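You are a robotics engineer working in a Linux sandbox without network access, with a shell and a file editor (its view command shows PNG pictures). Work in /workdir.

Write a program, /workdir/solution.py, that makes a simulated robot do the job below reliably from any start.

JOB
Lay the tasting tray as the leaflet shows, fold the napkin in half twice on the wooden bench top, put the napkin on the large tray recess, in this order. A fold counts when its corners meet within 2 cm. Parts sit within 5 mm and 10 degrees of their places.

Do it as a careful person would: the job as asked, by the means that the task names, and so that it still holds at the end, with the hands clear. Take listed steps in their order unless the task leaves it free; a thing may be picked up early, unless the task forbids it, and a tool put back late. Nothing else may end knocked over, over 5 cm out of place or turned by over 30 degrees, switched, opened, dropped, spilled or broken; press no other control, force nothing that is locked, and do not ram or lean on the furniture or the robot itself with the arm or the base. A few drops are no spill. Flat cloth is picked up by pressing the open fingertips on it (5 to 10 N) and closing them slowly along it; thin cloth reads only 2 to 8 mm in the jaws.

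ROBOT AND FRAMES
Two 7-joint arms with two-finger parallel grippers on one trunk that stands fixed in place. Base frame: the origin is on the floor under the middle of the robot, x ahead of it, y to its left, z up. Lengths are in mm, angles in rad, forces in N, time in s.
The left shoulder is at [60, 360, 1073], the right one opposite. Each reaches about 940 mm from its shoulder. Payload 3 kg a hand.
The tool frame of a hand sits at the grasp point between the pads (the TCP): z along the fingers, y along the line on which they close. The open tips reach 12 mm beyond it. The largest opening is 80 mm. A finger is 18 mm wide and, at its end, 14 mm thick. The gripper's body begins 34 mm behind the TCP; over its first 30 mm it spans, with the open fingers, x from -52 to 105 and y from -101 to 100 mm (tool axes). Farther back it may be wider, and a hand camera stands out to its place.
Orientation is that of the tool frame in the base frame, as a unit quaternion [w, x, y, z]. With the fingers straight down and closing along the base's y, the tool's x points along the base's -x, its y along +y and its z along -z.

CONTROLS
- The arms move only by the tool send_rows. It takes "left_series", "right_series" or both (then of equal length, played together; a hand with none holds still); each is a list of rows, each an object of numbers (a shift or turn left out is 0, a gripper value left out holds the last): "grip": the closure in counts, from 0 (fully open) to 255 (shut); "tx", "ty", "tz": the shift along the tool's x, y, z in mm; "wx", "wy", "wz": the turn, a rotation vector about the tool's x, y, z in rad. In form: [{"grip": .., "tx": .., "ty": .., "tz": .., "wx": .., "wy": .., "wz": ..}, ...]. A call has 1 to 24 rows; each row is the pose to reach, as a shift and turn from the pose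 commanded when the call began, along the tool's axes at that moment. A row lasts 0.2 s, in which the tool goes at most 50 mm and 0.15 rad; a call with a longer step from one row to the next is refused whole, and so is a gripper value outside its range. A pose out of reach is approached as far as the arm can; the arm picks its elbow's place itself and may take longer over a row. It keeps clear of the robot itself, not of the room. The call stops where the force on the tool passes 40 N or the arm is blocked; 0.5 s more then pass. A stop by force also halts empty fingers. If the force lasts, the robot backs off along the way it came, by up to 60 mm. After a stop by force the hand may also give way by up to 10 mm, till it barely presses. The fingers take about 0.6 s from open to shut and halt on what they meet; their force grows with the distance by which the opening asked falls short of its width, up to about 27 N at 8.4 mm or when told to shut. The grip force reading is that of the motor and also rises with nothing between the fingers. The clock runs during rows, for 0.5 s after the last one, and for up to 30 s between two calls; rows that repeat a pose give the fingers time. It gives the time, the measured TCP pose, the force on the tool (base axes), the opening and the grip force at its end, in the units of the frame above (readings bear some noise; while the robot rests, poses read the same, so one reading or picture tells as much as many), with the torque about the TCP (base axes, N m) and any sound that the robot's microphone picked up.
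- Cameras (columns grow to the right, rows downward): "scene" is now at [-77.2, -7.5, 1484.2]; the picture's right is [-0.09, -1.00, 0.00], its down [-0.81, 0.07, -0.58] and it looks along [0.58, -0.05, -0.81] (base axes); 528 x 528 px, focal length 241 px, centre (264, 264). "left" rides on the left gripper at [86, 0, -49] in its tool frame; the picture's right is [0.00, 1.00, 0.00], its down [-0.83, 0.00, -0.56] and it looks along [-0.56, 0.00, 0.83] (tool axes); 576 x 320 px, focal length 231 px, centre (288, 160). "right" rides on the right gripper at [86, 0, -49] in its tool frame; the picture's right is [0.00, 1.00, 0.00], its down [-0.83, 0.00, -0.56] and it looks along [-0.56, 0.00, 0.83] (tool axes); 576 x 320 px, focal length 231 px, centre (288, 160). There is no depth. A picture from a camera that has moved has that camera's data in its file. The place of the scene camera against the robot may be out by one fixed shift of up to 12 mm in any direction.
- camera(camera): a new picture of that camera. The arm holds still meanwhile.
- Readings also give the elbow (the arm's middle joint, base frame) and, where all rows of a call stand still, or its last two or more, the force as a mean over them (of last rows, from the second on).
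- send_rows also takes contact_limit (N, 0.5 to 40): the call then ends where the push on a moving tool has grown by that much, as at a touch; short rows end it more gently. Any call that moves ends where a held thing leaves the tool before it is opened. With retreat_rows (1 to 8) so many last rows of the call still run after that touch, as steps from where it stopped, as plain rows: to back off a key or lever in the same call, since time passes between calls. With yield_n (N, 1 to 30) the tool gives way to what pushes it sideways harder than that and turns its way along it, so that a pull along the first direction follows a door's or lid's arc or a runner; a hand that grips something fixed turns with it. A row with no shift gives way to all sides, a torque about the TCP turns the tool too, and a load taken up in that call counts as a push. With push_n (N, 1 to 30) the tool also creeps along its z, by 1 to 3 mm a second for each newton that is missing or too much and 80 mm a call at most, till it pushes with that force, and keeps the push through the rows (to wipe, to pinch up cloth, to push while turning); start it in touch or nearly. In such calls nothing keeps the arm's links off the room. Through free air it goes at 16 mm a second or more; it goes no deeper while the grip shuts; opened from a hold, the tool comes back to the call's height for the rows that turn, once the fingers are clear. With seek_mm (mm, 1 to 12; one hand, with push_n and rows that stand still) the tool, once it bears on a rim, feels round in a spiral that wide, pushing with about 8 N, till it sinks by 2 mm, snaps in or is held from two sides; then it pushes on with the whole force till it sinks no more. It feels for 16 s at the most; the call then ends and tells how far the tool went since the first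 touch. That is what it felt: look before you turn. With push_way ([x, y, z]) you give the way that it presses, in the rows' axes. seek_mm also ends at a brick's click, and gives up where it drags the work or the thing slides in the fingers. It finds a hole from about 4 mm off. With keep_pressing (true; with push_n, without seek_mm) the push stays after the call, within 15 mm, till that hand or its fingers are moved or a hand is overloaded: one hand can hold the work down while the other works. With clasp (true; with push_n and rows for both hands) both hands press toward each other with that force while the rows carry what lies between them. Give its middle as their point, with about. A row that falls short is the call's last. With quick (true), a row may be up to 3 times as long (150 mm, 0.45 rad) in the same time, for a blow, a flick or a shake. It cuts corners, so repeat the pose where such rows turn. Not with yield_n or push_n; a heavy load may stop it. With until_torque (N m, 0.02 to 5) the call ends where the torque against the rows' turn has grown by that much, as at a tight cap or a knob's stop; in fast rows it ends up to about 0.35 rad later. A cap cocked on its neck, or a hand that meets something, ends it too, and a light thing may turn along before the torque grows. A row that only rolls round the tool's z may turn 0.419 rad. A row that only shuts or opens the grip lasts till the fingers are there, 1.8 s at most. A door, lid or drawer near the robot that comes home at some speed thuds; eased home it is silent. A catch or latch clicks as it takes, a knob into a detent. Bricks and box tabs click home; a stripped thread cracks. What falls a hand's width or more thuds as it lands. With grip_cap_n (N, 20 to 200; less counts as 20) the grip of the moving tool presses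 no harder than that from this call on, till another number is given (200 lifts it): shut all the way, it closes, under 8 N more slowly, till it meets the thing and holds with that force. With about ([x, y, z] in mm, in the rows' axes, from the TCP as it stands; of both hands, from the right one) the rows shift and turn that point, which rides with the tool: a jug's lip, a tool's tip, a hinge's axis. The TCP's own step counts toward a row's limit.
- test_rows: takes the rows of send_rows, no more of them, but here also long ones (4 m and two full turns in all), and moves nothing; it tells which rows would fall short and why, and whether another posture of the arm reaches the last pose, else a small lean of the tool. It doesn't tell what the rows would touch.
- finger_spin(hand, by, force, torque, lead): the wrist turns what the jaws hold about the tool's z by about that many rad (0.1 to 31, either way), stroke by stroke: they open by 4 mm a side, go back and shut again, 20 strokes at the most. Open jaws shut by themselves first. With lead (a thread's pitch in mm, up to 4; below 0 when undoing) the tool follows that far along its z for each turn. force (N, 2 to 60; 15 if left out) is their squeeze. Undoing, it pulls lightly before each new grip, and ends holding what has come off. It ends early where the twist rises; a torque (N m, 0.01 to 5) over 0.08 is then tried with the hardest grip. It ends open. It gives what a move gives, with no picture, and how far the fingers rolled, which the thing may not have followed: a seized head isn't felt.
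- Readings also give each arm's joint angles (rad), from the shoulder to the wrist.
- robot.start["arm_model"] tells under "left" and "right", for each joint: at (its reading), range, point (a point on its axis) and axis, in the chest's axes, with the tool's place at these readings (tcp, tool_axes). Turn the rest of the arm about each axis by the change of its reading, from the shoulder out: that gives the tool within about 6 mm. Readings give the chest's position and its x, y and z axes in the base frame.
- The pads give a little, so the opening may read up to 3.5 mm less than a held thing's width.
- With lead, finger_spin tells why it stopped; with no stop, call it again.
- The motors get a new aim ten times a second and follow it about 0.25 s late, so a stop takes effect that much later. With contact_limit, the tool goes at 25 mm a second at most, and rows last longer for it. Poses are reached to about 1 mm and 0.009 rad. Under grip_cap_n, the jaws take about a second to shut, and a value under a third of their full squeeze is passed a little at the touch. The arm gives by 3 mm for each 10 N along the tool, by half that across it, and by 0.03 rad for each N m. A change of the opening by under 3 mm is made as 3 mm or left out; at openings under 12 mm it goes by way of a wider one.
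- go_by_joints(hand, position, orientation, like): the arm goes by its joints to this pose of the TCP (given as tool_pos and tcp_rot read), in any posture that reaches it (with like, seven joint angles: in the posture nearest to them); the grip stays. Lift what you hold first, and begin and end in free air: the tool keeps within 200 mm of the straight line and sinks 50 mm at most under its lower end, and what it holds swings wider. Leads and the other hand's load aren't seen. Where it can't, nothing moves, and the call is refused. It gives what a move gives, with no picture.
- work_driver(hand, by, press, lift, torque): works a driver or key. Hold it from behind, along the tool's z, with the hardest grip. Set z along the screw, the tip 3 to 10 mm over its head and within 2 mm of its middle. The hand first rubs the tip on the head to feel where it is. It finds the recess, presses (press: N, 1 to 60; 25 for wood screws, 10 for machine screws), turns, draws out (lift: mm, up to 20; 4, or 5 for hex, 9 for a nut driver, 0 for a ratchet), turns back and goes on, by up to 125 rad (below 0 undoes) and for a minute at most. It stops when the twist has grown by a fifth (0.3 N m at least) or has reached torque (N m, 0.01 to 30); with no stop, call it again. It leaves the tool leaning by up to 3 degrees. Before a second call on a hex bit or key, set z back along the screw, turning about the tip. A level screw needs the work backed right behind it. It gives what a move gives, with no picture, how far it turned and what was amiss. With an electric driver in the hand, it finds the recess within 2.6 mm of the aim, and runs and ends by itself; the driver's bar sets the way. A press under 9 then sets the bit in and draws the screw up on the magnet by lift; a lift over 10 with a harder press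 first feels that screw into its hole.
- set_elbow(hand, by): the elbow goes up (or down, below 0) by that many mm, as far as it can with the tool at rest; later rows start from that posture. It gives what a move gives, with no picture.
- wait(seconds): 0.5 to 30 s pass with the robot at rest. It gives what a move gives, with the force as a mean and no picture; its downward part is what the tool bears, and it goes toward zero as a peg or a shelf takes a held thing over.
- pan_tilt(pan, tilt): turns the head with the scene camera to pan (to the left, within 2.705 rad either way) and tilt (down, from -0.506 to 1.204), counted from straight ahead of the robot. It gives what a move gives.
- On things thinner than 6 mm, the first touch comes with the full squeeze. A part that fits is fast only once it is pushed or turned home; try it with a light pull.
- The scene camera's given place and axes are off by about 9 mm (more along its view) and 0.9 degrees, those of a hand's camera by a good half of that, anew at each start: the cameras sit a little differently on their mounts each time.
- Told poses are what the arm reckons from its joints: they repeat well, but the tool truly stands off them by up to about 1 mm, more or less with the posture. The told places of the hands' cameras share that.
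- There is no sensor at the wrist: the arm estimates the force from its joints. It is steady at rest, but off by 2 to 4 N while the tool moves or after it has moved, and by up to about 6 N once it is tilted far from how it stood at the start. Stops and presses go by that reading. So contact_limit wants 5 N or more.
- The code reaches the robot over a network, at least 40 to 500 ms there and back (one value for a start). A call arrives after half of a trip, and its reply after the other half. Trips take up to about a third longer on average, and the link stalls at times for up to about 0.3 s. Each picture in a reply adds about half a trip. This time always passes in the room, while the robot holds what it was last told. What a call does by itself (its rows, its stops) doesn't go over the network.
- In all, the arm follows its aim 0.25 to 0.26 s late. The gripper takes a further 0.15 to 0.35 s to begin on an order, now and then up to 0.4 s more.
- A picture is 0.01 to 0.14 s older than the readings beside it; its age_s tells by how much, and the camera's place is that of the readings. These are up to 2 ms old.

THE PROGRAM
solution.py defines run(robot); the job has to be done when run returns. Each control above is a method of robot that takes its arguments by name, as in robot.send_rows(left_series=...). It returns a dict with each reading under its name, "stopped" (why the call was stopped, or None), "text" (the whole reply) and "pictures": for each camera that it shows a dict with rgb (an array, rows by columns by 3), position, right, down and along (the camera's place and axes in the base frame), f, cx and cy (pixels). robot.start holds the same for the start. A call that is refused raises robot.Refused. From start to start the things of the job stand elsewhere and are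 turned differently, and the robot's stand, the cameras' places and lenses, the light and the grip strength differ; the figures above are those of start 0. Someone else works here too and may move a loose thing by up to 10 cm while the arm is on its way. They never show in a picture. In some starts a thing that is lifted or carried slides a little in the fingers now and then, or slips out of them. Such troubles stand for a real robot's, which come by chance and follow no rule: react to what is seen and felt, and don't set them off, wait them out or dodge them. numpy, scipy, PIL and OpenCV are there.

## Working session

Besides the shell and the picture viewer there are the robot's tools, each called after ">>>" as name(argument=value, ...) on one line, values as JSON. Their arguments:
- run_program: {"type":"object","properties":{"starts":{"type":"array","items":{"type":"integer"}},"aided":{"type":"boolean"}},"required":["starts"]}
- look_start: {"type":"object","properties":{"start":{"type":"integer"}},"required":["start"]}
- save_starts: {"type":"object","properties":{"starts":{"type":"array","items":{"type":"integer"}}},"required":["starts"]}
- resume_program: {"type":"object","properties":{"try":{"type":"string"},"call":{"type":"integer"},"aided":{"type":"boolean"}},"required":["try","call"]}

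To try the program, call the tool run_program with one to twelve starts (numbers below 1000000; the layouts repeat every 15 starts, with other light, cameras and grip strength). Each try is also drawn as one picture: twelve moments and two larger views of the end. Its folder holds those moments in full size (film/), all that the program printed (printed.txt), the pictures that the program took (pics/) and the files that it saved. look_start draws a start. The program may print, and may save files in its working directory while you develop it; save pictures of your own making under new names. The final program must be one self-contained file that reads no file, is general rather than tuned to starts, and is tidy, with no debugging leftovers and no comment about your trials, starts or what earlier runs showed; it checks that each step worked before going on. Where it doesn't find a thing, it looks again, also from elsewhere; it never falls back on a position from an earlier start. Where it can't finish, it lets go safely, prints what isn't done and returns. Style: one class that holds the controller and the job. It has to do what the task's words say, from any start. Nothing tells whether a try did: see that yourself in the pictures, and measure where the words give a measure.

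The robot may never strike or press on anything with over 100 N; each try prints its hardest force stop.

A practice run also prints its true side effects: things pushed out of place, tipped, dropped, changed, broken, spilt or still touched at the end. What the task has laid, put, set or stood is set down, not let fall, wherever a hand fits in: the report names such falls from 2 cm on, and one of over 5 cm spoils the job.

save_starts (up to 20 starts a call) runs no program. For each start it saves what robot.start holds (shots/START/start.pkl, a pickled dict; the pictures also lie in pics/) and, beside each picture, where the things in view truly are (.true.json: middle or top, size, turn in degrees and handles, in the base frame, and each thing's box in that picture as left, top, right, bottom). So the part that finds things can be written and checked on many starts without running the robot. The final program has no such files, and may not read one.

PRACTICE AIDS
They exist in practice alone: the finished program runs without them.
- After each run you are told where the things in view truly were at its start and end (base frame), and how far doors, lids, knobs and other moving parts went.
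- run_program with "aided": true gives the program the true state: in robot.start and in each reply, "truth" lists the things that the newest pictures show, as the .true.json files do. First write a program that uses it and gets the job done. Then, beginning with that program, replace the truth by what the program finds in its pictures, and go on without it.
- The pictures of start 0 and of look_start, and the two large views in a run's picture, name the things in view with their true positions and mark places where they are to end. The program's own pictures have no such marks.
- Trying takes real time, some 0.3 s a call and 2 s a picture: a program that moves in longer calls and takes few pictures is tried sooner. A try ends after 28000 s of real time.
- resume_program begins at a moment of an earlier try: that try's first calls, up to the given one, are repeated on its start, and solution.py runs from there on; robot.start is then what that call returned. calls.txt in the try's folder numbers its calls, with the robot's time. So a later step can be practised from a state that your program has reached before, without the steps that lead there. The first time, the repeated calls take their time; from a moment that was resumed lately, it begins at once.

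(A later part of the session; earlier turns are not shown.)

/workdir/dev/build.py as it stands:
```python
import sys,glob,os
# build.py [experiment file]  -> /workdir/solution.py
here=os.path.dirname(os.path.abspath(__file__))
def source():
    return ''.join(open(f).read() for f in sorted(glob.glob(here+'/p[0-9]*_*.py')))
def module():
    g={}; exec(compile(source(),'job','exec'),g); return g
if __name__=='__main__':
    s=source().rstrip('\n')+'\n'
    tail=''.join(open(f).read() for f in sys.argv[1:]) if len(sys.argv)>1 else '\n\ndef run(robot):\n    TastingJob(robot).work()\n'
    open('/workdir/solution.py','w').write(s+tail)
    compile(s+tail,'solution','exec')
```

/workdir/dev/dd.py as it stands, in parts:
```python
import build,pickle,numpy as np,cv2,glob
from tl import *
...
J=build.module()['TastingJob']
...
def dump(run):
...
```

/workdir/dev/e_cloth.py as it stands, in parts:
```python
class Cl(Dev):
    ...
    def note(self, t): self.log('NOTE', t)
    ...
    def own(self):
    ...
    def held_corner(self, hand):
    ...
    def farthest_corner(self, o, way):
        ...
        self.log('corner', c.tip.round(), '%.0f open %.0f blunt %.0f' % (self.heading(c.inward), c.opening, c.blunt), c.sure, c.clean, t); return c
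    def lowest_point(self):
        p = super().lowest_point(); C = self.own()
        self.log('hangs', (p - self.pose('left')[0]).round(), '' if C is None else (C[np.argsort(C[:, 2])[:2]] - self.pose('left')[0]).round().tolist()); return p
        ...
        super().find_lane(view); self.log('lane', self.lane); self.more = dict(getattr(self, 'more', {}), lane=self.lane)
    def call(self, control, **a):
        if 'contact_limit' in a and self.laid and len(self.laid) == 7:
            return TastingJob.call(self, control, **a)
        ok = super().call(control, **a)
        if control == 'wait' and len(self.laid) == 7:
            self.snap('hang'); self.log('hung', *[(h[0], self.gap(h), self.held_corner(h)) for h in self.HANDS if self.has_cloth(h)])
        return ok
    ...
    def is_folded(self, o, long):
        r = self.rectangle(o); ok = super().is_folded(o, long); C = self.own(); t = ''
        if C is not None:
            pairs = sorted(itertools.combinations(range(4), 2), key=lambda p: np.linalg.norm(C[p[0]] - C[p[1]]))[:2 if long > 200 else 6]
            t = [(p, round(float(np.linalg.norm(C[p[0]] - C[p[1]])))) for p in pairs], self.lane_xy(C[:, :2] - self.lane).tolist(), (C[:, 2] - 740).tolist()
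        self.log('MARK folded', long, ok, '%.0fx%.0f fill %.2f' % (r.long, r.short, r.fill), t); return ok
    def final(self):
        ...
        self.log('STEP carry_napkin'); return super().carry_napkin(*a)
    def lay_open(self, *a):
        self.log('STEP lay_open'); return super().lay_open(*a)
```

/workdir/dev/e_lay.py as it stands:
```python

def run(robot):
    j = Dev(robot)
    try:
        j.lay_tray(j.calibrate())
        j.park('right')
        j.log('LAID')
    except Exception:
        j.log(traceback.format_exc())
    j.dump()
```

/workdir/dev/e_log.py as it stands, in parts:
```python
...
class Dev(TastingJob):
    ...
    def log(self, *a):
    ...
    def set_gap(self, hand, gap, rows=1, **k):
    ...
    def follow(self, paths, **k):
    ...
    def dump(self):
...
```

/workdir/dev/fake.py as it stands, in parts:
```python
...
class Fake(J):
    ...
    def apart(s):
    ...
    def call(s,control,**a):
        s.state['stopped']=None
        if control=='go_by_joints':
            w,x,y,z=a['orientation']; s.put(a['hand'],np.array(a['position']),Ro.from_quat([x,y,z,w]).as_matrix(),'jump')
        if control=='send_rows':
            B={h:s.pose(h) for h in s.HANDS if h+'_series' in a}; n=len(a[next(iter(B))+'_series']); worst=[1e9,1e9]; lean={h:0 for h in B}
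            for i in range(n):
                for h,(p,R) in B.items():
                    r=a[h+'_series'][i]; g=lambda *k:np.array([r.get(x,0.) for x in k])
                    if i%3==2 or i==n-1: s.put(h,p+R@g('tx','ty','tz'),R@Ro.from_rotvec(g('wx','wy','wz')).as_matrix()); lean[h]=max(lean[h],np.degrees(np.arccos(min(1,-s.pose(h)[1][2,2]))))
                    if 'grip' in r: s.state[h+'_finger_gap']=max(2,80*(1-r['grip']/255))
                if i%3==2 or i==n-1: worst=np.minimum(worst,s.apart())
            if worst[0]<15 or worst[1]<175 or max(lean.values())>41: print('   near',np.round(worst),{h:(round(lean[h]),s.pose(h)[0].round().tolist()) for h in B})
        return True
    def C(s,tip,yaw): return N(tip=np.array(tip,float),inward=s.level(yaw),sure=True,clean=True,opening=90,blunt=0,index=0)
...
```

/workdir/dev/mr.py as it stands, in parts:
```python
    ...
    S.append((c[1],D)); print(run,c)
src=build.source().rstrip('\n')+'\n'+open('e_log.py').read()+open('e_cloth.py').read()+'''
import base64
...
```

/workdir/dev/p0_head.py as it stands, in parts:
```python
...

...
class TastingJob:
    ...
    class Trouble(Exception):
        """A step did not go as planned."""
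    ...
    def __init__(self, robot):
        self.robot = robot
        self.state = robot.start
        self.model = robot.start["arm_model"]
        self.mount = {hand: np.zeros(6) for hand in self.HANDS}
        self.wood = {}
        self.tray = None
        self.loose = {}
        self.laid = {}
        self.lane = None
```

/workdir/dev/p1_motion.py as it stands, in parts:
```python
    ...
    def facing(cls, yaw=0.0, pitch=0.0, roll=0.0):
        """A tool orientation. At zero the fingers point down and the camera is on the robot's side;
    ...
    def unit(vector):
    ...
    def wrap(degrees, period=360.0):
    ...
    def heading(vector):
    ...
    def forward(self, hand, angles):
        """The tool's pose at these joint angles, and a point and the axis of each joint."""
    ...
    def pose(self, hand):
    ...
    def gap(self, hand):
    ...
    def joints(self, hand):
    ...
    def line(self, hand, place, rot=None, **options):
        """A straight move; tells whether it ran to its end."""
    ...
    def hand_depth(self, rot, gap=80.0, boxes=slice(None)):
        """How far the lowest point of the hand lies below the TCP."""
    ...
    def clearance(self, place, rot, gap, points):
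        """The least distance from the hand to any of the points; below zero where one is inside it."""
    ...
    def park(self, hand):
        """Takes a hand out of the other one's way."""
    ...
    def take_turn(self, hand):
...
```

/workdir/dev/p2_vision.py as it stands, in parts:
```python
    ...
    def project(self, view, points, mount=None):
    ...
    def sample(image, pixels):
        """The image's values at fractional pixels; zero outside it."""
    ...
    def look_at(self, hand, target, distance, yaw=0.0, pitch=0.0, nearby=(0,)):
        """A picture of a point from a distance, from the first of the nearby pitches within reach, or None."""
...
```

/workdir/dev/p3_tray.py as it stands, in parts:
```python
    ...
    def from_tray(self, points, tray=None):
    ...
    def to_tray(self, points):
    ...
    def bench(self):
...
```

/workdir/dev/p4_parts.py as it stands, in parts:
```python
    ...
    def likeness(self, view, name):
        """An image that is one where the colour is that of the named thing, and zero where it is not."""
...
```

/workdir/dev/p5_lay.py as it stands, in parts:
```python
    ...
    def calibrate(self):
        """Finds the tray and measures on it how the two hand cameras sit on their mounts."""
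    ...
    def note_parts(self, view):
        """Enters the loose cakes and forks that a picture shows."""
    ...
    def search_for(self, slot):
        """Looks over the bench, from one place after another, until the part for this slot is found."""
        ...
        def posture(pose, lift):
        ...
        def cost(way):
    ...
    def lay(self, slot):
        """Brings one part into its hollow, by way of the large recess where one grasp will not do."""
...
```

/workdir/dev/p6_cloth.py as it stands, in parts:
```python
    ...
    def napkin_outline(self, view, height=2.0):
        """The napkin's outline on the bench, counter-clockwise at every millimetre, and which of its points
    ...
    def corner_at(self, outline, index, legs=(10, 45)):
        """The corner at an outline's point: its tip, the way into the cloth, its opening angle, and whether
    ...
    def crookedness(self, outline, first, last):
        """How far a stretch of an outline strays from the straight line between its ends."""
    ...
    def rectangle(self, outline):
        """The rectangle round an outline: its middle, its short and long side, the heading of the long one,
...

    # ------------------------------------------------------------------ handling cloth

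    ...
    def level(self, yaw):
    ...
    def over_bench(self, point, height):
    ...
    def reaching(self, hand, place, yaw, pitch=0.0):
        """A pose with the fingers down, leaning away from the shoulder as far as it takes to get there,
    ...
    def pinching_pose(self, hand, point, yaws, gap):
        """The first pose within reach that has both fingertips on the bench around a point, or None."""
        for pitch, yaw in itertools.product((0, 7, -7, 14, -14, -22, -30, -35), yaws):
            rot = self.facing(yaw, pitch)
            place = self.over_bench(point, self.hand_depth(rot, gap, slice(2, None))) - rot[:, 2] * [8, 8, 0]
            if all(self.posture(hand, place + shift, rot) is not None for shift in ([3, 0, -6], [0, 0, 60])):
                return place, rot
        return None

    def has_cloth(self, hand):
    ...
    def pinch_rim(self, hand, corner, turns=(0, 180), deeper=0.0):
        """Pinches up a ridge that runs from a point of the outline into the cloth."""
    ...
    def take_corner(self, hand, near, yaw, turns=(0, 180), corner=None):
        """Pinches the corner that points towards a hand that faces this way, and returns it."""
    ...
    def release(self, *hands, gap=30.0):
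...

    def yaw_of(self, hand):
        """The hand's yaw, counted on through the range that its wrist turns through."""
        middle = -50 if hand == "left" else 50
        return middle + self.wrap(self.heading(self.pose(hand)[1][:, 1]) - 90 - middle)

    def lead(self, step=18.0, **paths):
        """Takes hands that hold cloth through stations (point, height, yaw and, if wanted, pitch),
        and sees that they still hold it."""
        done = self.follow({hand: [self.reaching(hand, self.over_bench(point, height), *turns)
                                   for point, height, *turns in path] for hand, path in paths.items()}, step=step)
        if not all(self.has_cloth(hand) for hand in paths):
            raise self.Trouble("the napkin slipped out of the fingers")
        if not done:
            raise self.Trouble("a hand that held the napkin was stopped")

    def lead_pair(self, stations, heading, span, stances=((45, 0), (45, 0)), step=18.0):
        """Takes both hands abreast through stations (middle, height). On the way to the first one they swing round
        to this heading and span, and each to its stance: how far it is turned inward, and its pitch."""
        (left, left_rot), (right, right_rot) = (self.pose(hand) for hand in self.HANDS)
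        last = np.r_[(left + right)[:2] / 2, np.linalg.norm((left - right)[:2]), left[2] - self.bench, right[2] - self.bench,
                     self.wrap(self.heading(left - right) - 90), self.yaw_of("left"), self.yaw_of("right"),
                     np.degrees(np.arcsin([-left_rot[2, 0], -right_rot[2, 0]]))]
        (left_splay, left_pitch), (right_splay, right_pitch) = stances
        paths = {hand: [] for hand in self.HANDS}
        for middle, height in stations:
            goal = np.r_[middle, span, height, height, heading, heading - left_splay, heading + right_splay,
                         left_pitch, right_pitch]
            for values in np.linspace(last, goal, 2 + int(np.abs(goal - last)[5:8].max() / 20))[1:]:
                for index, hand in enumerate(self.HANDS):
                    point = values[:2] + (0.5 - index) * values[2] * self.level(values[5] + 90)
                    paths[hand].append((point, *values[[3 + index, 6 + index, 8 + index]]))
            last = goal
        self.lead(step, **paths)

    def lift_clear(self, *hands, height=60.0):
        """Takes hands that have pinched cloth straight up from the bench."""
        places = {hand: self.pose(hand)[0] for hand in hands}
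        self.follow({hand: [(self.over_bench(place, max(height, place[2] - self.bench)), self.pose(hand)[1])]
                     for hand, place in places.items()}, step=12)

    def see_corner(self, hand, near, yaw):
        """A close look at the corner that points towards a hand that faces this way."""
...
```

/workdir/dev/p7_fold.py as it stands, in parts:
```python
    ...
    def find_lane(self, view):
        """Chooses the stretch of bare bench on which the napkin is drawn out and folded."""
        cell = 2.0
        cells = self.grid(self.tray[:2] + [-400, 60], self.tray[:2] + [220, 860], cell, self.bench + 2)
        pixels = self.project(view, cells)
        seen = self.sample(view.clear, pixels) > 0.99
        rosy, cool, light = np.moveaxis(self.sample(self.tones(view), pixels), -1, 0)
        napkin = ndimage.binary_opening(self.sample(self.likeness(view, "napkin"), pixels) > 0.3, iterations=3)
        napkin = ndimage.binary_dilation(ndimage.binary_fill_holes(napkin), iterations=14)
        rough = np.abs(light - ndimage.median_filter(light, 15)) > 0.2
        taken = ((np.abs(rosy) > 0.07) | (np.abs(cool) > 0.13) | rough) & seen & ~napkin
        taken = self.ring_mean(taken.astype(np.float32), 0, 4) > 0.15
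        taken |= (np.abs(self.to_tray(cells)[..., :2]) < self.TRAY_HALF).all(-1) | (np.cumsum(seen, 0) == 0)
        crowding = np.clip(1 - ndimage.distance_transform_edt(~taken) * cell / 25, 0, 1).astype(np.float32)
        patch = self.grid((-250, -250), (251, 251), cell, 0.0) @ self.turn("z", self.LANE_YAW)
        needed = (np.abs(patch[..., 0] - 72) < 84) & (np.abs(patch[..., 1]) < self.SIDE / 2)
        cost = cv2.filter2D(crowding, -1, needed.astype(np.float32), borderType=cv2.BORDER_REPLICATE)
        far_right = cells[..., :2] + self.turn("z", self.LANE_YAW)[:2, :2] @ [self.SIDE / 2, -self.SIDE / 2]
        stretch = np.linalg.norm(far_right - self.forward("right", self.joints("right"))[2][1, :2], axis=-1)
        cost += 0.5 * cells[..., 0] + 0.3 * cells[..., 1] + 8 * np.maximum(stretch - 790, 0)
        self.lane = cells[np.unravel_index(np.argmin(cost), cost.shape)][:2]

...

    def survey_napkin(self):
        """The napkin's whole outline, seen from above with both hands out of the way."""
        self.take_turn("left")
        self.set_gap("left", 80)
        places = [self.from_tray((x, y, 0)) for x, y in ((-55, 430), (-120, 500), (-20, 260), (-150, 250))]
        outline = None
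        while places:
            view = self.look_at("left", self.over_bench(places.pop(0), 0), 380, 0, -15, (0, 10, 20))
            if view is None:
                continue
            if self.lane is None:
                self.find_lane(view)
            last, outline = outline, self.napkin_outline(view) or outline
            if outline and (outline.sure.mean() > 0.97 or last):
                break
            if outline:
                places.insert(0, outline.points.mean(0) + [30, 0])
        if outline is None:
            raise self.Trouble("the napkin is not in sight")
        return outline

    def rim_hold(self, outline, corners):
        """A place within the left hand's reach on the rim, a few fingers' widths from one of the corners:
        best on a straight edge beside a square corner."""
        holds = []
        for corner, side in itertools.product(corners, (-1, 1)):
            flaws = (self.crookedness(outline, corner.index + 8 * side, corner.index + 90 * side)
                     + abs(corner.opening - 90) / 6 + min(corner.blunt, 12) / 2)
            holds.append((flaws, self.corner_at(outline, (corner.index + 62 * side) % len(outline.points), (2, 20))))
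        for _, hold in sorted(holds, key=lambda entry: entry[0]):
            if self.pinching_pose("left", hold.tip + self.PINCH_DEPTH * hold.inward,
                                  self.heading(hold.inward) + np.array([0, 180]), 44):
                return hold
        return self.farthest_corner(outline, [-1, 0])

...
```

```bash
cd /workdir/dev; cp p6_cloth.py old2_p6.txt; cp p7_fold.py old2_p7.txt
python3 - <<'E'
import re
s=open('p6_cloth.py').read()
a=s.index('    def lowest_point(self):'); b=s.index('    # ------------------------------------------------------------------ handling cloth')
s=s[:a]+'''    def hanging_shape(self):
        """Points that the lower part of the napkin fills as it hangs from the left hand. The right hand looks at it
        from three sides, from so low that nothing on the bench is behind it."""
        top = self.pose("left")[0]
        axes = [np.arange(*span, 3.0) for span in (top[0] + [-135, 135], top[1] + [-135, 135], (self.bench + 125, top[2] - 110))]
        cells = np.stack(np.meshgrid(*axes, indexing="ij"), -1)
        votes = np.zeros(cells.shape[:3], int)
        self.set_gap("right", 80)
        for yaw in (100, 24, 62):
            view = self.look_at("right", self.over_bench(top, 220), 280, yaw, 70, (0, -8))
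            if view is not None:
                pixels = self.project(view, cells)
                cloth = self.sample(cv2.dilate(self.likeness(view, "napkin"), np.ones((3, 3))), pixels) > 0.4
                votes += np.where(cloth, 1, -3) * (self.sample(view.clear, pixels) > 0.99)
        labels, count = ndimage.label(votes >= 2, np.ones((3, 3, 3)))
        sizes = np.bincount(labels.ravel())[1:]
        if not count or sizes.max() < 300:
            raise self.Trouble("the napkin is not seen to hang from the fingers")
        return cells[labels == 1 + np.argmax(sizes)]

'''+s[b:]
a=s.index('    def yaw_of(self, hand):'); b=s.index('    def lead(self')
s=s[:a]+'''    def yaw_of(self, hand):
        """The hand's yaw, counted on through the range that its wrist turns through."""
        (place, rot), angles = self.pose(hand), self.joints(hand)
        rough = self.heading(place - self.forward(hand, angles)[2][1]) + np.degrees(angles[6]) * (1 if hand == "left" else -1)
        return rough + self.wrap(self.heading(rot[:, 1]) - 90 - rough)

    def catch_tip(self):
        """The right hand takes the lowest tip of the napkin that hangs from the left one."""
        for bite in (16, 20, 26):
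            shape = self.hanging_shape()
            lowest = shape[shape[:, 2] < shape[:, 2].min() + 4]
            lowest = lowest[np.argmin(np.linalg.norm(lowest - lowest.mean(0), axis=1))]
            near = shape[(np.abs(shape[:, 2] - lowest[2] - bite) < 7) & (np.linalg.norm(shape - lowest, axis=1) < bite + 22)]
            point = np.r_[near[:, :2].mean(0), lowest[2] + bite]
            above = shape[(shape[:, 2] > point[2]) & (shape[:, 2] < point[2] + 70)][::3]
            poses = [(point + 3 * rot[:, 2], rot) for rot in (self.facing(yaw, 100) for yaw in (65, 80, 50, 95, 35, 20))]
            poses.sort(key=lambda pose: -min(self.clearance(*pose, 80, above), 8) // 4)
            place, rot = next((pose for pose in poses if self.posture("right", *pose) is not None), poses[0])
            dip = min(35, place[2] - self.bench - self.hand_depth(rot) - 8) * self.UP
            way = [(place - 130 * rot[:, 2] * [1, 1, 0] - dip, rot), (place - 15 * rot[:, 2] * [1, 1, 0] - dip, rot)]
            if self.follow({"right": way}, step=25) and self.line("right", place, rot, step=8):
                self.set_gap("right", 0, rows=6)
                if self.has_cloth("right"):
                    return
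                self.set_gap("right", 80)
            self.follow({"right": way[::-1]}, step=25)
        raise self.Trouble("the hanging tip of the napkin was not caught")

    def span(self):
        return float(np.linalg.norm(self.pose("left")[0] - self.pose("right")[0]))

    def stretch(self, most):
        """Takes the left hand away from the right one till the napkin is taut, eases it, and returns the span."""
        (left, rot), right = self.pose("left"), self.pose("right")[0]
        way = self.unit(left - right)
        self.line("left", right + most * way, rot, step=4, contact_limit=6)
        self.line("left", self.pose("left")[0] - 10 * way, rot, step=10)
        return self.span()

'''+s[b:]
s=s.replace("np.degrees(np.arcsin([-left_rot[2, 0], -right_rot[2, 0]]))]","[self.heading(-rot[2, ::-2]) for rot in (left_rot, right_rot)]]")
s=s.replace("int(np.abs(goal - last)[5:8].max() / 20))","int(np.abs(goal - last)[5:].max() / 20))")
open('p6_cloth.py','w').write(s)

s=open('p7_fold.py').read()
a=s.index('        self.lane = cells[np.unravel'); b=s.index('    def survey_napkin')
s=s[:a]+'''        row, column = np.unravel_index(np.argmin(cost), cost.shape)
        self.lane = Record(origin=cells[row, column, :2], yaw=self.LANE_YAW)
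        beyond = np.flatnonzero(taken[:row, column - 70:column + 10].mean(1) > 0.8)
        self.brink = Record(origin=np.array([cells[beyond.max(initial=0), 0, 0], self.lane.origin[1] - 100]), yaw=0.0)

    def spot(self, lane, along, across=0.0):
        """A point of a lane: along the way that the napkin is drawn out, and to the left of it."""
        return lane.origin + along * self.level(lane.yaw) + across * self.level(lane.yaw + 90)

    def along(self, lane, stations, span, across=0.0, step=14.0, **options):
        """Takes both hands through stations (along, height) of a lane, a span apart."""
        self.lead_pair([(self.spot(lane, along, across), height) for along, height in stations], lane.yaw, span,
                       step=step, **options)

'''+s[b:]
a=s.index('    def rim_hold')
s=s[:a]+'''    def rim_hold(self, outline):
        """A place within the left hand's reach on the rim, a hand's width from one of the corners:
        best on a straight edge beside a square corner."""
        holds = []
        for corner, side in itertools.product(self.corners(outline), (-1, 1)):
            flaws = (self.crookedness(outline, corner.index + 8 * side, corner.index + 105 * side)
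                     + abs(corner.opening - 90) / 6 + min(corner.blunt, 12) / 2 + 20 * (not corner.sure))
            holds.append((flaws, self.corner_at(outline, (corner.index + 80 * side) % len(outline.points), (2, 20))))
        for _, hold in sorted(holds, key=lambda entry: entry[0]):
            if self.pinching_pose("left", hold.tip + self.PINCH_DEPTH * hold.inward,
                                  self.heading(hold.inward) + np.array([0, 180]), 44):
                return hold
        return self.farthest_corner(outline, [-1, 0])

    def take_two_corners(self, outline):
        """Gets two neighbouring corners into the hands. Hung from its rim, the napkin has a corner lowest; hung
        from the rim and that corner, it has a neighbour of it lowest, which is drawn onto the bench and pinched."""
        if not self.pinch_rim("left", self.rim_hold(outline)):
            raise self.Trouble("the pinch at the napkin's rim caught nothing")
        yaw = float(np.clip(self.yaw_of("left"), -170, 70))
        self.lift_clear("left")
        self.lead(25, left=[((outline.points.mean(0) + self.spot(self.lane, 70)) / 2, 360, yaw),
                            (self.spot(self.brink, 90, -30), 570, yaw)])
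        self.call("wait", seconds=1.5)
        self.catch_tip()
        length, stances = self.span(), ((-yaw, 0), (90, 30))
        self.along(self.brink, [(70, 340)], length - 60, 10, step=20, stances=((-yaw, 0), (80, 75)))
        self.along(self.brink, [(60, 340)], length - 40, 10, stances=stances)
        span = self.stretch(length + 50)
        self.call("wait", seconds=1.0)
        self.along(self.brink, [(-55, 330), (-55, 130), (60, 110)], span, 20, step=18, stances=stances)
        self.lead_pair([(self.spot(self.brink, 265, 10), 110)], -8, span - 5, stances, step=14)
        self.lead(left=[(self.spot(self.brink, 290, min(span / 2 - 30, 130)), 40, yaw)])
        self.release("left")
        self.take_corner("left", self.spot(self.brink, 95, 20), 0, (0, -25))

    # ------------------------------------------------------------------ folding the napkin

    LONG_SPAN = SIDE - 28
    SHORT_SPAN = SIDE / 2 - 28

    def draw_out(self, span):
        """Lets the napkin hang from both hands and lays its lower half on the lane."""
        self.along(self.lane, [(-50, 320)], span, step=18)
        self.call("wait", seconds=1.0)
        self.along(self.lane, [(-25, 298), (85, 240), (190, 155), (170, 130)], span)

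    def lay_loosely(self, span):
        """Lays the held edge on the lower half, well short of the edge that trailed."""
        self.along(self.lane, [(195, 105), (140, 65), (95, 22)], span)
        self.release(*self.HANDS)

    def spread(self, outline):
        """Opens the napkin and lays it on the lane so that one whole edge lies free."""
        self.take_two_corners(outline)
        self.lift_clear(*self.HANDS)
        self.along(self.lane, [(50, 240), (0, 330)], 200, step=18)
        span = self.stretch(self.SIDE + 10)
        self.draw_out(span)
        self.lay_loosely(span)

    def near_edge(self, outline):
        """The left and right corner of a whole edge of the napkin that lies straight across the lane, or None."""
        left, right = (self.farthest_corner(outline, self.level(self.LANE_YAW + 180 - 45 * side)) for side in (1, -1))
        length = (right.index - left.index) % len(outline.points)
        whole = (left.sure and right.sure and self.SIDE - 45 < np.linalg.norm(left.tip - right.tip) < self.SIDE + 20
                 and abs(self.wrap(self.heading(left.tip - right.tip) - 90 - self.LANE_YAW)) < 25
                 and np.linalg.norm((left.tip + right.tip) / 2 - self.lane.origin) < 90)
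        return (left, right) if whole and self.crookedness(outline, left.index, left.index + length) < 25 else None

    def put_napkin_down(self):
        """Draws the napkin onto the bench, however it is held, and takes the hands off it."""
        holder = next((hand for hand in self.HANDS if self.has_cloth(hand)), None)
        self.release(*(hand for hand in self.HANDS if hand != holder))
        if holder:
            self.take_turn(holder)
            here, yaw = self.pose(holder)[0], float(np.clip(self.yaw_of(holder), -120, 120))
            far = 290 if holder == "left" else 220
            stations = [(here, max(here[2] - self.bench, 300)), (self.spot(self.brink, 10, 20), 440),
                        (self.spot(self.brink, 40, 20), 300), (self.spot(self.brink, far, 20), 110),
                        (self.spot(self.brink, far, 20), 40)]
            self.follow({holder: [self.reaching(holder, self.over_bench(point, height), yaw) for point, height in stations]},
                        step=22)
            self.release(holder)

    def trailing_corners(self, lane, watchers):
        """The left and right corner that lie on the bench below the hands, as these hands' cameras see them."""
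        outlines = {hand: self.napkin_outline(self.shoot(hand)) for hand in set(watchers)}
        if not all(outlines.values()):
            raise self.Trouble("the napkin is not in sight")
        return [self.farthest_corner(outlines[hand], -self.level(lane.yaw - 45 * side))
                for hand, side in zip(watchers, (1, -1))]

    def onto(self, corner, yaw, heights=(40, 19)):
        """The stations that bring a held corner down on one that lies on the bench."""
        return [(corner.tip + (self.PINCH_DEPTH - 1) * self.level(yaw), height, yaw) for height in heights]

    def first_fold(self, edge):
        """Hangs the napkin from the corners of its free edge and, if all four corners are open, folds it over
        on the lane. Else lays it with the other edge free. Tells whether it is folded."""
        yaws = [self.LANE_YAW - 45, self.LANE_YAW + 45]
        nears = [corner.tip + 25 * corner.inward for corner in edge]
        corners = [self.see_corner(*entry) for entry in zip(self.HANDS, nears, yaws)]
        corners = [self.take_corner(hand, near, yaw, (0,), corner)
                   for hand, near, yaw, corner in zip(self.HANDS, nears, yaws, corners)]
        clean = all(corner.clean and self.gap(hand) < 3.3 for hand, corner in zip(self.HANDS, corners))
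        span = min(self.span() - 4, self.LONG_SPAN)
        self.lift_clear(*self.HANDS)
        self.along(self.lane, [(50, 260)], span, step=18)
        self.draw_out(span)
        if clean:
            self.along(self.lane, [(75, 75)], span)
            corners = self.trailing_corners(self.lane, self.HANDS)
            if all(corner.clean for corner in corners):
                self.lead(8, **{hand: self.onto(corner, yaw) for hand, corner, yaw in zip(self.HANDS, corners, yaws)})
                self.release(*self.HANDS)
                return True
            self.along(self.lane, [(170, 130)], span)
        self.lay_loosely(span)
        return False

    def second_fold(self, strip):
        """Hangs the once folded napkin from its right end, draws its lower half over the bench's front edge and folds
        it over. The hands are close together here, so one of them always leans out of the other one's way."""
        yaw = self.LANE_YAW + self.wrap(strip.yaw - 90 - self.LANE_YAW, 180)
        near, far = (strip.middle + 50 * side * self.level(yaw) - 125 * self.level(yaw + 90) for side in (-1, 1))
        crease = self.see_corner("right", far, yaw + 135)
        self.park("right")
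        self.take_corner("left", near, yaw + 45, (0,))
        self.lead(12, left=[(self.pose("left")[0][:2] + 14 * self.level(yaw + 30), 55, yaw - 8, 35)])
        self.take_corner("right", far, yaw + 135, (0, -12, -25), crease)
        self.lift_clear("right", height=70)
        span, stances = self.SHORT_SPAN, ((52, 6), (90, 42))
        self.lead_pair([(self.spot(self.lane, 70, -50), 220)], self.LANE_YAW + 60, span, ((90, 30), (80, 20)))
        self.along(self.brink, [(110, 330), (-40, 330)], span, step=18, stances=stances)
        self.call("wait", seconds=1.0)
        self.along(self.brink, [(-40, 150), (60, 125), (205, 135), (180, 125), (115, 95)], span, stances=stances)
        corners = self.trailing_corners(self.brink, ["left", "left"])
        if not all(corner.sure for corner in corners):
            raise self.Trouble("the lower corners are not in sight")
        yaw = self.heading(corners[0].tip - corners[1].tip) - 90
        left, right = (self.onto(corner, yaw + turn, (45, 21)) for corner, turn in zip(corners, (-45, 45)))
        aside = (right[0][0] + 10 * self.level(yaw + 60), 65, yaw + 90, 45)
        self.lead(8, left=left, right=[aside, aside])
        self.release("left")
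        self.park("left")
        self.lead(8, right=right)
        self.release("right")

    def carry_napkin(self, square):
        """Draws the folded napkin by its closed corner over the tray's rim into the recess."""
        yaw = self.wrap(square.yaw, 90) + 135
        self.take_turn("right")
        self.take_corner("right", square.middle - 70 * self.level(yaw), yaw, (180, 168))
        middle, way = self.from_tray((*self.HOLLOWS["napkin"][:2], 0))[:2], self.level(self.tray[3] - 45)
        goal = middle + (self.SIDE / 8 ** 0.5 - self.PINCH_DEPTH) * way
        turn = self.tray[3] - 80
        self.lead(8, right=[(self.pose("right")[0][:2] - 10 * self.level(yaw), 48, self.yaw_of("right")),
                            (goal - 140 * way, 48, turn), (goal - 20 * way, 42, turn), (goal, 30, turn)])
        self.release("right")

    def is_folded(self, outline, long):
        shape = self.rectangle(outline)
        return -12 < shape.long - long < 28 and -12 < shape.short - self.SIDE / 2 < 20 and shape.fill > 0.85

    def do_napkin(self):
        folds = 0
        for _ in range(self.ROUNDS):
            try:
                outline = self.survey_napkin()
                if folds == 2 and self.is_folded(outline, self.SIDE / 2):
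                    self.carry_napkin(self.rectangle(outline))
                    return
                if folds == 1 and self.is_folded(outline, self.SIDE):
                    self.second_fold(self.rectangle(outline))
                    folds = 2
                    continue
                folds, edge = 0, self.near_edge(outline)
                if edge:
                    folds = int(self.first_fold(edge))
                else:
                    self.spread(outline)
            except self.Trouble as trouble:
                self.note(trouble)
                folds = 0
                self.put_napkin_down()
        raise self.Trouble("the napkin could not be folded")

    ROUNDS = 5
'''
open('p7_fold.py','w').write(s)
s=open('p0_head.py').read()
s=s.replace("        self.lane = None\n","        self.lane = None\n        self.brink = None\n")
open('p0_head.py','w').write(s)

s=open('e_cloth.py').read()
a=s.index('    def lowest_point'); b=s.index('    def call(')
s=s[:a]+'''    def hanging_shape(self):
        S = super().hanging_shape(); C = self.own(); p = S[S[:, 2] < S[:, 2].min() + 4].mean(0); top = self.pose('left')[0]
        self.log('hangs', (p - top).round(), '' if C is None else (C[np.argsort(C[:, 2])[:2]] - p).round().tolist()); return S
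    def catch_tip(self):
        super().catch_tip(); self.shoot('right')
        self.log('caught', self.gap('right'), 'y%.0f' % self.yaw_of('right'), self.held_corner('right'))
    def stretch(self, most):
        a = self.span(); s = super().stretch(most); self.log('stretch %.0f -> %.0f of %.0f' % (a, s, most)); return s
    def find_lane(self, view):
        super().find_lane(view); self.log('lane', self.lane.origin, self.brink.origin); self.more = dict(getattr(self, 'more', {}), lane=self.lane.origin, brink=self.brink.origin)
'''+s[b:]
s=s.replace("if 'contact_limit' in a and self.laid and len(self.laid) == 7:","if 'contact_limit' in a and self.lane is not None:").replace("control == 'wait' and len(self.laid) == 7","control == 'wait' and self.lane is not None")
s=s.replace("C[:, :2] - self.lane)","C[:, :2] - self.lane.origin)").replace("lay_open","lay_loosely")
open('e_cloth.py','w').write(s)
open('e_q.py','w').write('''

def run(robot):
    j = Cl(robot)
    try:
        for view in j.calibrate():
            j.note_parts(view)
        for slot in j.CAKES + ("card",):
            if slot not in j.loose: j.search_for(slot)
        for slot in j.CAKES + ("card",):
            if j.to_tray(j.loose[slot].place)[1] > 225: j.lay(slot)
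        j.log('LAID')
        j.do_napkin()
        j.final()
    except Exception:
        j.log(traceback.format_exc())
    j.dump()
''')
s=open('fake.py').read()
a=s.index('    def lowest_point'); 
s=s[:a]+'''    def hanging_shape(s):
        top=s.pose('left')[0]
        for yaw in (100,24,62):
            s.shot=False; s.look_at("right", s.over_bench(top, 220), 280, yaw, 70, (0, -8)); 
            if not s.shot: print('  NO VIEW',yaw)
        return np.array([top+[x*h/90+s.off[0],y*h/90+s.off[1],h-s.length] for h in range(0,120,3) for x in(-30,0,30) for y in(-30,0,30)])
    def shoot(s,h): s.shot=True
    def stretch(s,most):
        (l,R),r=s.pose('left'),s.pose('right')[0]; s.line('left',r+s.unit(l-r)*(most-45),R); return s.span()
    def rim_hold(s,o): return s.C(o.points.mean(0)+[-50,0],s.ry)
    def trailing_corners(s,lane,w): return [s.C(s.spot(lane,*a),0) for a in (((0,150),(0,-150)) if w[1]=='right' else ((25,75),(25,-75)))]
if __name__=='__main__':
  for run in sys.argv[1:]:
    f=Fake(run); v=[v for v in f.V if 'survey' in v.tag] or [v for v in f.V if v.hand=='left']
    J.find_lane(f,v[0]); print(run,'lane',f.lane.origin,f.brink.origin); f.stage=''
    o=N(points=np.array([f.lane.origin+[140,-40]]))
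    for f.length,f.ry,f.off in ((260,0,(60,60)),(400,-170,(-60,-60)),(350,100,(60,-60))):
        print('spread',f.length); f.take_turn('left'); f.spread(o)
    print('fold1'); f.take_turn('left'); f.first_fold([f.C(f.spot(f.lane,0,150),f.LANE_YAW-45),f.C(f.spot(f.lane,0,-150),f.LANE_YAW+45)])
    print('fold2'); f.take_turn('left'); f.stage='f2'; f.second_fold(N(middle=f.spot(f.lane,75,0),yaw=f.LANE_YAW+90))
    print('carry'); f.carry_napkin(N(middle=f.spot(f.brink,100,0),yaw=0))
'''
open('fake.py','w').write(s)
E
timeout 550 python3 fake.py 026_start7 026_start5
```

```text
026_start7 lane [661.2 314.4] [551.2 214.4]
spread 260
   near [221. 383.] {'right': (100, [696.0, 234.0, 1032.0])}
   near [187. 346.] {'right': (100, [702.0, 247.0, 1067.0])}
   near [187. 346.] {'right': (100, [702.0, 247.0, 1067.0])}
   near [ 56. 281.] {'left': (0, [621.0, 324.0, 1080.0]), 'right': (96, [621.0, 125.0, 1080.0])}
   near [ 90. 279.] {'left': (0, [611.0, 334.0, 1080.0]), 'right': (60, [611.0, 115.0, 1080.0])}
   near [  6. 237.] {'left': (15, [642.0, 234.0, 888.0])}
   near [  6. 237.] {'left': (15, [642.0, 234.0, 888.0])}
   near [  0. 243.] {'left': (5, [639.0, 234.0, 802.0])}
   near [  5. 248.] {'left': (0, [639.0, 234.0, 776.0])}
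   near [  4. 247.] {'left': (0, [639.0, 234.0, 746.0])}
   near [  9. 248.] {'left': (0, [639.0, 234.0, 746.0])}
   near [  4. 247.] {'left': (0, [639.0, 234.0, 800.0]), 'right': (36, [798.0, 96.0, 850.0])}
   near [ -5. 219.] {'left': (0, [720.0, 346.0, 920.0]), 'right': (30, [695.0, 146.0, 937.0])}
   near [ -8. 184.] {'left': (0, [719.0, 396.0, 1070.0]), 'right': (16, [604.0, 232.0, 1070.0])}
spread 400
   near [379. 553.] {'right': (100, [576.0, 114.0, 892.0])}
   near [341. 527.] {'right': (100, [582.0, 127.0, 927.0])}
   near [341. 527.] {'right': (100, [582.0, 127.0, 927.0])}
   near [185. 436.] {'left': (0, [621.0, 390.0, 1080.0]), 'right': (96, [621.0, 58.0, 1080.0])}
   near [216. 412.] {'left': (0, [611.0, 400.0, 1080.0]), 'right': (60, [611.0, 48.0, 1080.0])}
   near [  7. 226.] {'left': (0, [731.0, 344.0, 926.0]), 'right': (25, [681.0, 136.0, 941.0])}
   near [ -7. 184.] {'left': (0, [719.0, 396.0, 1070.0]), 'right': (16, [604.0, 232.0, 1070.0])}
spread 350
   near [319. 509.] {'right': (100, [696.0, 114.0, 942.0])}
   near [282. 476.] {'right': (100, [702.0, 127.0, 977.0])}
   near [282. 476.] {'right': (100, [702.0, 127.0, 977.0])}
   near [144. 391.] {'left': (0, [621.0, 366.0, 1080.0]), 'right': (95, [621.0, 82.0, 1080.0])}
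   near [165. 364.] {'left': (0, [611.0, 376.0, 1080.0]), 'right': (60, [611.0, 72.0, 1080.0])}
   near [ -0. 222.] {'left': (0, [728.0, 345.0, 926.0]), 'right': (25, [684.0, 141.0, 941.0])}
   near [ -7. 184.] {'left': (0, [719.0, 396.0, 1070.0]), 'right': (16, [604.0, 232.0, 1070.0])}
fold1
fold2
   near [  1. 195.] {'right': (7, [695.0, 123.0, 803.0])}
   near [ -0. 193.] {'right': (7, [695.0, 123.0, 777.0])}
   near [ -3. 193.] {'right': (7, [695.0, 123.0, 747.0])}
   near [  0. 195.] {'right': (7, [695.0, 123.0, 747.0])}
   near [ -3. 193.] {'right': (7, [695.0, 123.0, 810.0])}
   near [  2. 201.] {'left': (34, [664.0, 289.0, 960.0]), 'right': (24, [716.0, 178.0, 960.0])}
   near [  8. 214.] {'left': (21, [511.0, 275.0, 1070.0]), 'right': (42, [511.0, 153.0, 1070.0])}
   near [  8. 214.] {'left': (6, [599.0, 275.0, 868.0]), 'right': (42, [599.0, 153.0, 868.0])}
   near [  8. 214.] {'left': (6, [666.0, 275.0, 835.0]), 'right': (42, [666.0, 153.0, 835.0])}
   near [  1. 202.] {'left': (5, [588.0, 277.0, 761.0]), 'right': (45, [593.0, 160.0, 810.0])}
   near [  4. 202.] {'left': (0, [588.0, 277.0, 761.0])}
   near [ -0. 203.] {'left': (0, [588.0, 277.0, 811.0])}
carryTraceback (most recent call last):
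  File "/workdir/dev/fake.py", line 62, in <module>
    print('carry'); f.carry_napkin(N(middle=f.spot(f.brink,100,0),yaw=0))
                    ~~~~~~~~~~~~~~^^^^^^^^^^^^^^^^^^^^^^^^^^^^^^^^^^^^^^^
  File "job", line 1779, in carry_napkin
  File "job", line 1467, in take_corner
  File "job", line 1460, in pinch_rim
  File "job", line 1446, in pinch
TastingJob.Trouble: the place for a pinch is out of reach
```

```bash
cd /workdir/dev; python3 - <<'E'
s=open('p6_cloth.py').read()
s=s.replace('''        """The first pose within reach that has both fingertips on the bench around a point, or None."""
        for pitch, yaw in itertools.product((0, 7, -7, 14, -14, -22, -30, -35), yaws):
''','''        """A pose within reach that has both fingertips on the bench around a point, or None. It is the most upright
        one that closes most nearly the way of the first yaw."""
        for pitch, yaw in sorted(itertools.product((0, 7, -7, 14, -14, -22, -30, -35), yaws),
                                 key=lambda pair: abs(pair[0]) + abs(self.wrap(pair[1] - yaws[0], 180))):
''')
open('p6_cloth.py','w').write(s)
s=open('p7_fold.py').read()
s=s.replace("yaw, (180, 168))","yaw, (180, 168, 157, 146))").replace("[(50, 240), (0, 330)], 200, step=18)","[(50, 240), (0, 330)], 222, step=18)")
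open('p7_fold.py','w').write(s)
E
sed -i 's/if worst\[0\]<15 or worst\[1\]<175 or max(lean.values())>41/if worst[0]<-5 or worst[1]<185/' fake.py
timeout 550 python3 fake.py 026_start7 026_start5 026_start0 026_start12; python3 build.py e_log.py e_cloth.py e_q.py
```

```text
026_start7 lane [661.2 314.4] [551.2 214.4]
spread 260
spread 400
spread 350
fold1
   near [ 53. 179.] {'left': (15, [751.0, 417.0, 888.0])}
fold2
carry
026_start5 lane [670.1 170.1] [546.1  70.1]
spread 260
  NO VIEW 24
spread 400
  NO VIEW 24
spread 350
  NO VIEW 24
fold1
   near [  6. 181.] {'left': (15, [760.0, 273.0, 889.0])}
fold2
   near [ -9. 183.] {'right': (0, [704.0, -21.0, 802.0])}
   near [ -8. 181.] {'right': (0, [704.0, -21.0, 776.0])}
   near [ -9. 179.] {'right': (0, [704.0, -21.0, 746.0])}
   near [ -4. 179.] {'right': (0, [704.0, -21.0, 746.0])}
   near [ -9. 181.] {'right': (0, [704.0, -21.0, 810.0])}
carry
026_start0 lane [666.9 288.1] [548.9 188.1]
spread 260
   near [  4. 185.] {'left': (0, [731.0, 379.0, 1070.0]), 'right': (8, [603.0, 197.0, 1070.0])}
spread 400
   near [  6. 185.] {'left': (0, [731.0, 379.0, 1070.0]), 'right': (8, [603.0, 197.0, 1070.0])}
spread 350
   near [  6. 185.] {'left': (0, [731.0, 379.0, 1070.0]), 'right': (8, [603.0, 197.0, 1070.0])}
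fold1
   near [  6. 173.] {'left': (15, [757.0, 391.0, 888.0])}
fold2
   near [ -9. 183.] {'right': (0, [701.0, 97.0, 802.0])}
   near [ -8. 181.] {'right': (0, [701.0, 97.0, 776.0])}
   near [ -9. 181.] {'right': (0, [701.0, 97.0, 746.0])}
   near [ -4. 181.] {'right': (0, [701.0, 97.0, 746.0])}
   near [ -9. 181.] {'right': (0, [701.0, 97.0, 810.0])}
carry
026_start12 lane [668.3 222.4] [552.3 122.4]
spread 260
  NO VIEW 24
spread 400
  NO VIEW 24
spread 350
  NO VIEW 24
fold1
   near [  6. 178.] {'left': (15, [758.0, 325.0, 888.0])}
fold2
   near [ -9. 183.] {'right': (0, [702.0, 32.0, 802.0])}
   near [ -8. 181.] {'right': (0, [702.0, 32.0, 776.0])}
   near [ -9. 181.] {'right': (0, [702.0, 32.0, 746.0])}
   near [ -4. 181.] {'right': (0, [702.0, 32.0, 746.0])}
   near [ -9. 181.] {'right': (0, [702.0, 32.0, 810.0])}
carry
```

```bash
cd /workdir/dev; sed -i 's/for yaw in (100, 24, 62):/for yaw in (112, 42, 76):/; s/for yaw in (65, 80, 50, 95, 35, 20))/for yaw in (70, 85, 55, 100, 40))/' p6_cloth.py; sed -i 's/for yaw in (100,24,62)/for yaw in (112,42,76)/' fake.py; timeout 550 python3 fake.py 026_start7 026_start5 | grep -v near; python3 build.py e_log.py e_cloth.py e_q.py
```

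```text
026_start7 lane [661.2 314.4] [551.2 214.4]
spread 260
spread 400
spread 350
fold1
fold2
carry
026_start5 lane [670.1 170.1] [546.1  70.1]
spread 260
spread 400
spread 350
fold1
fold2
carry
```

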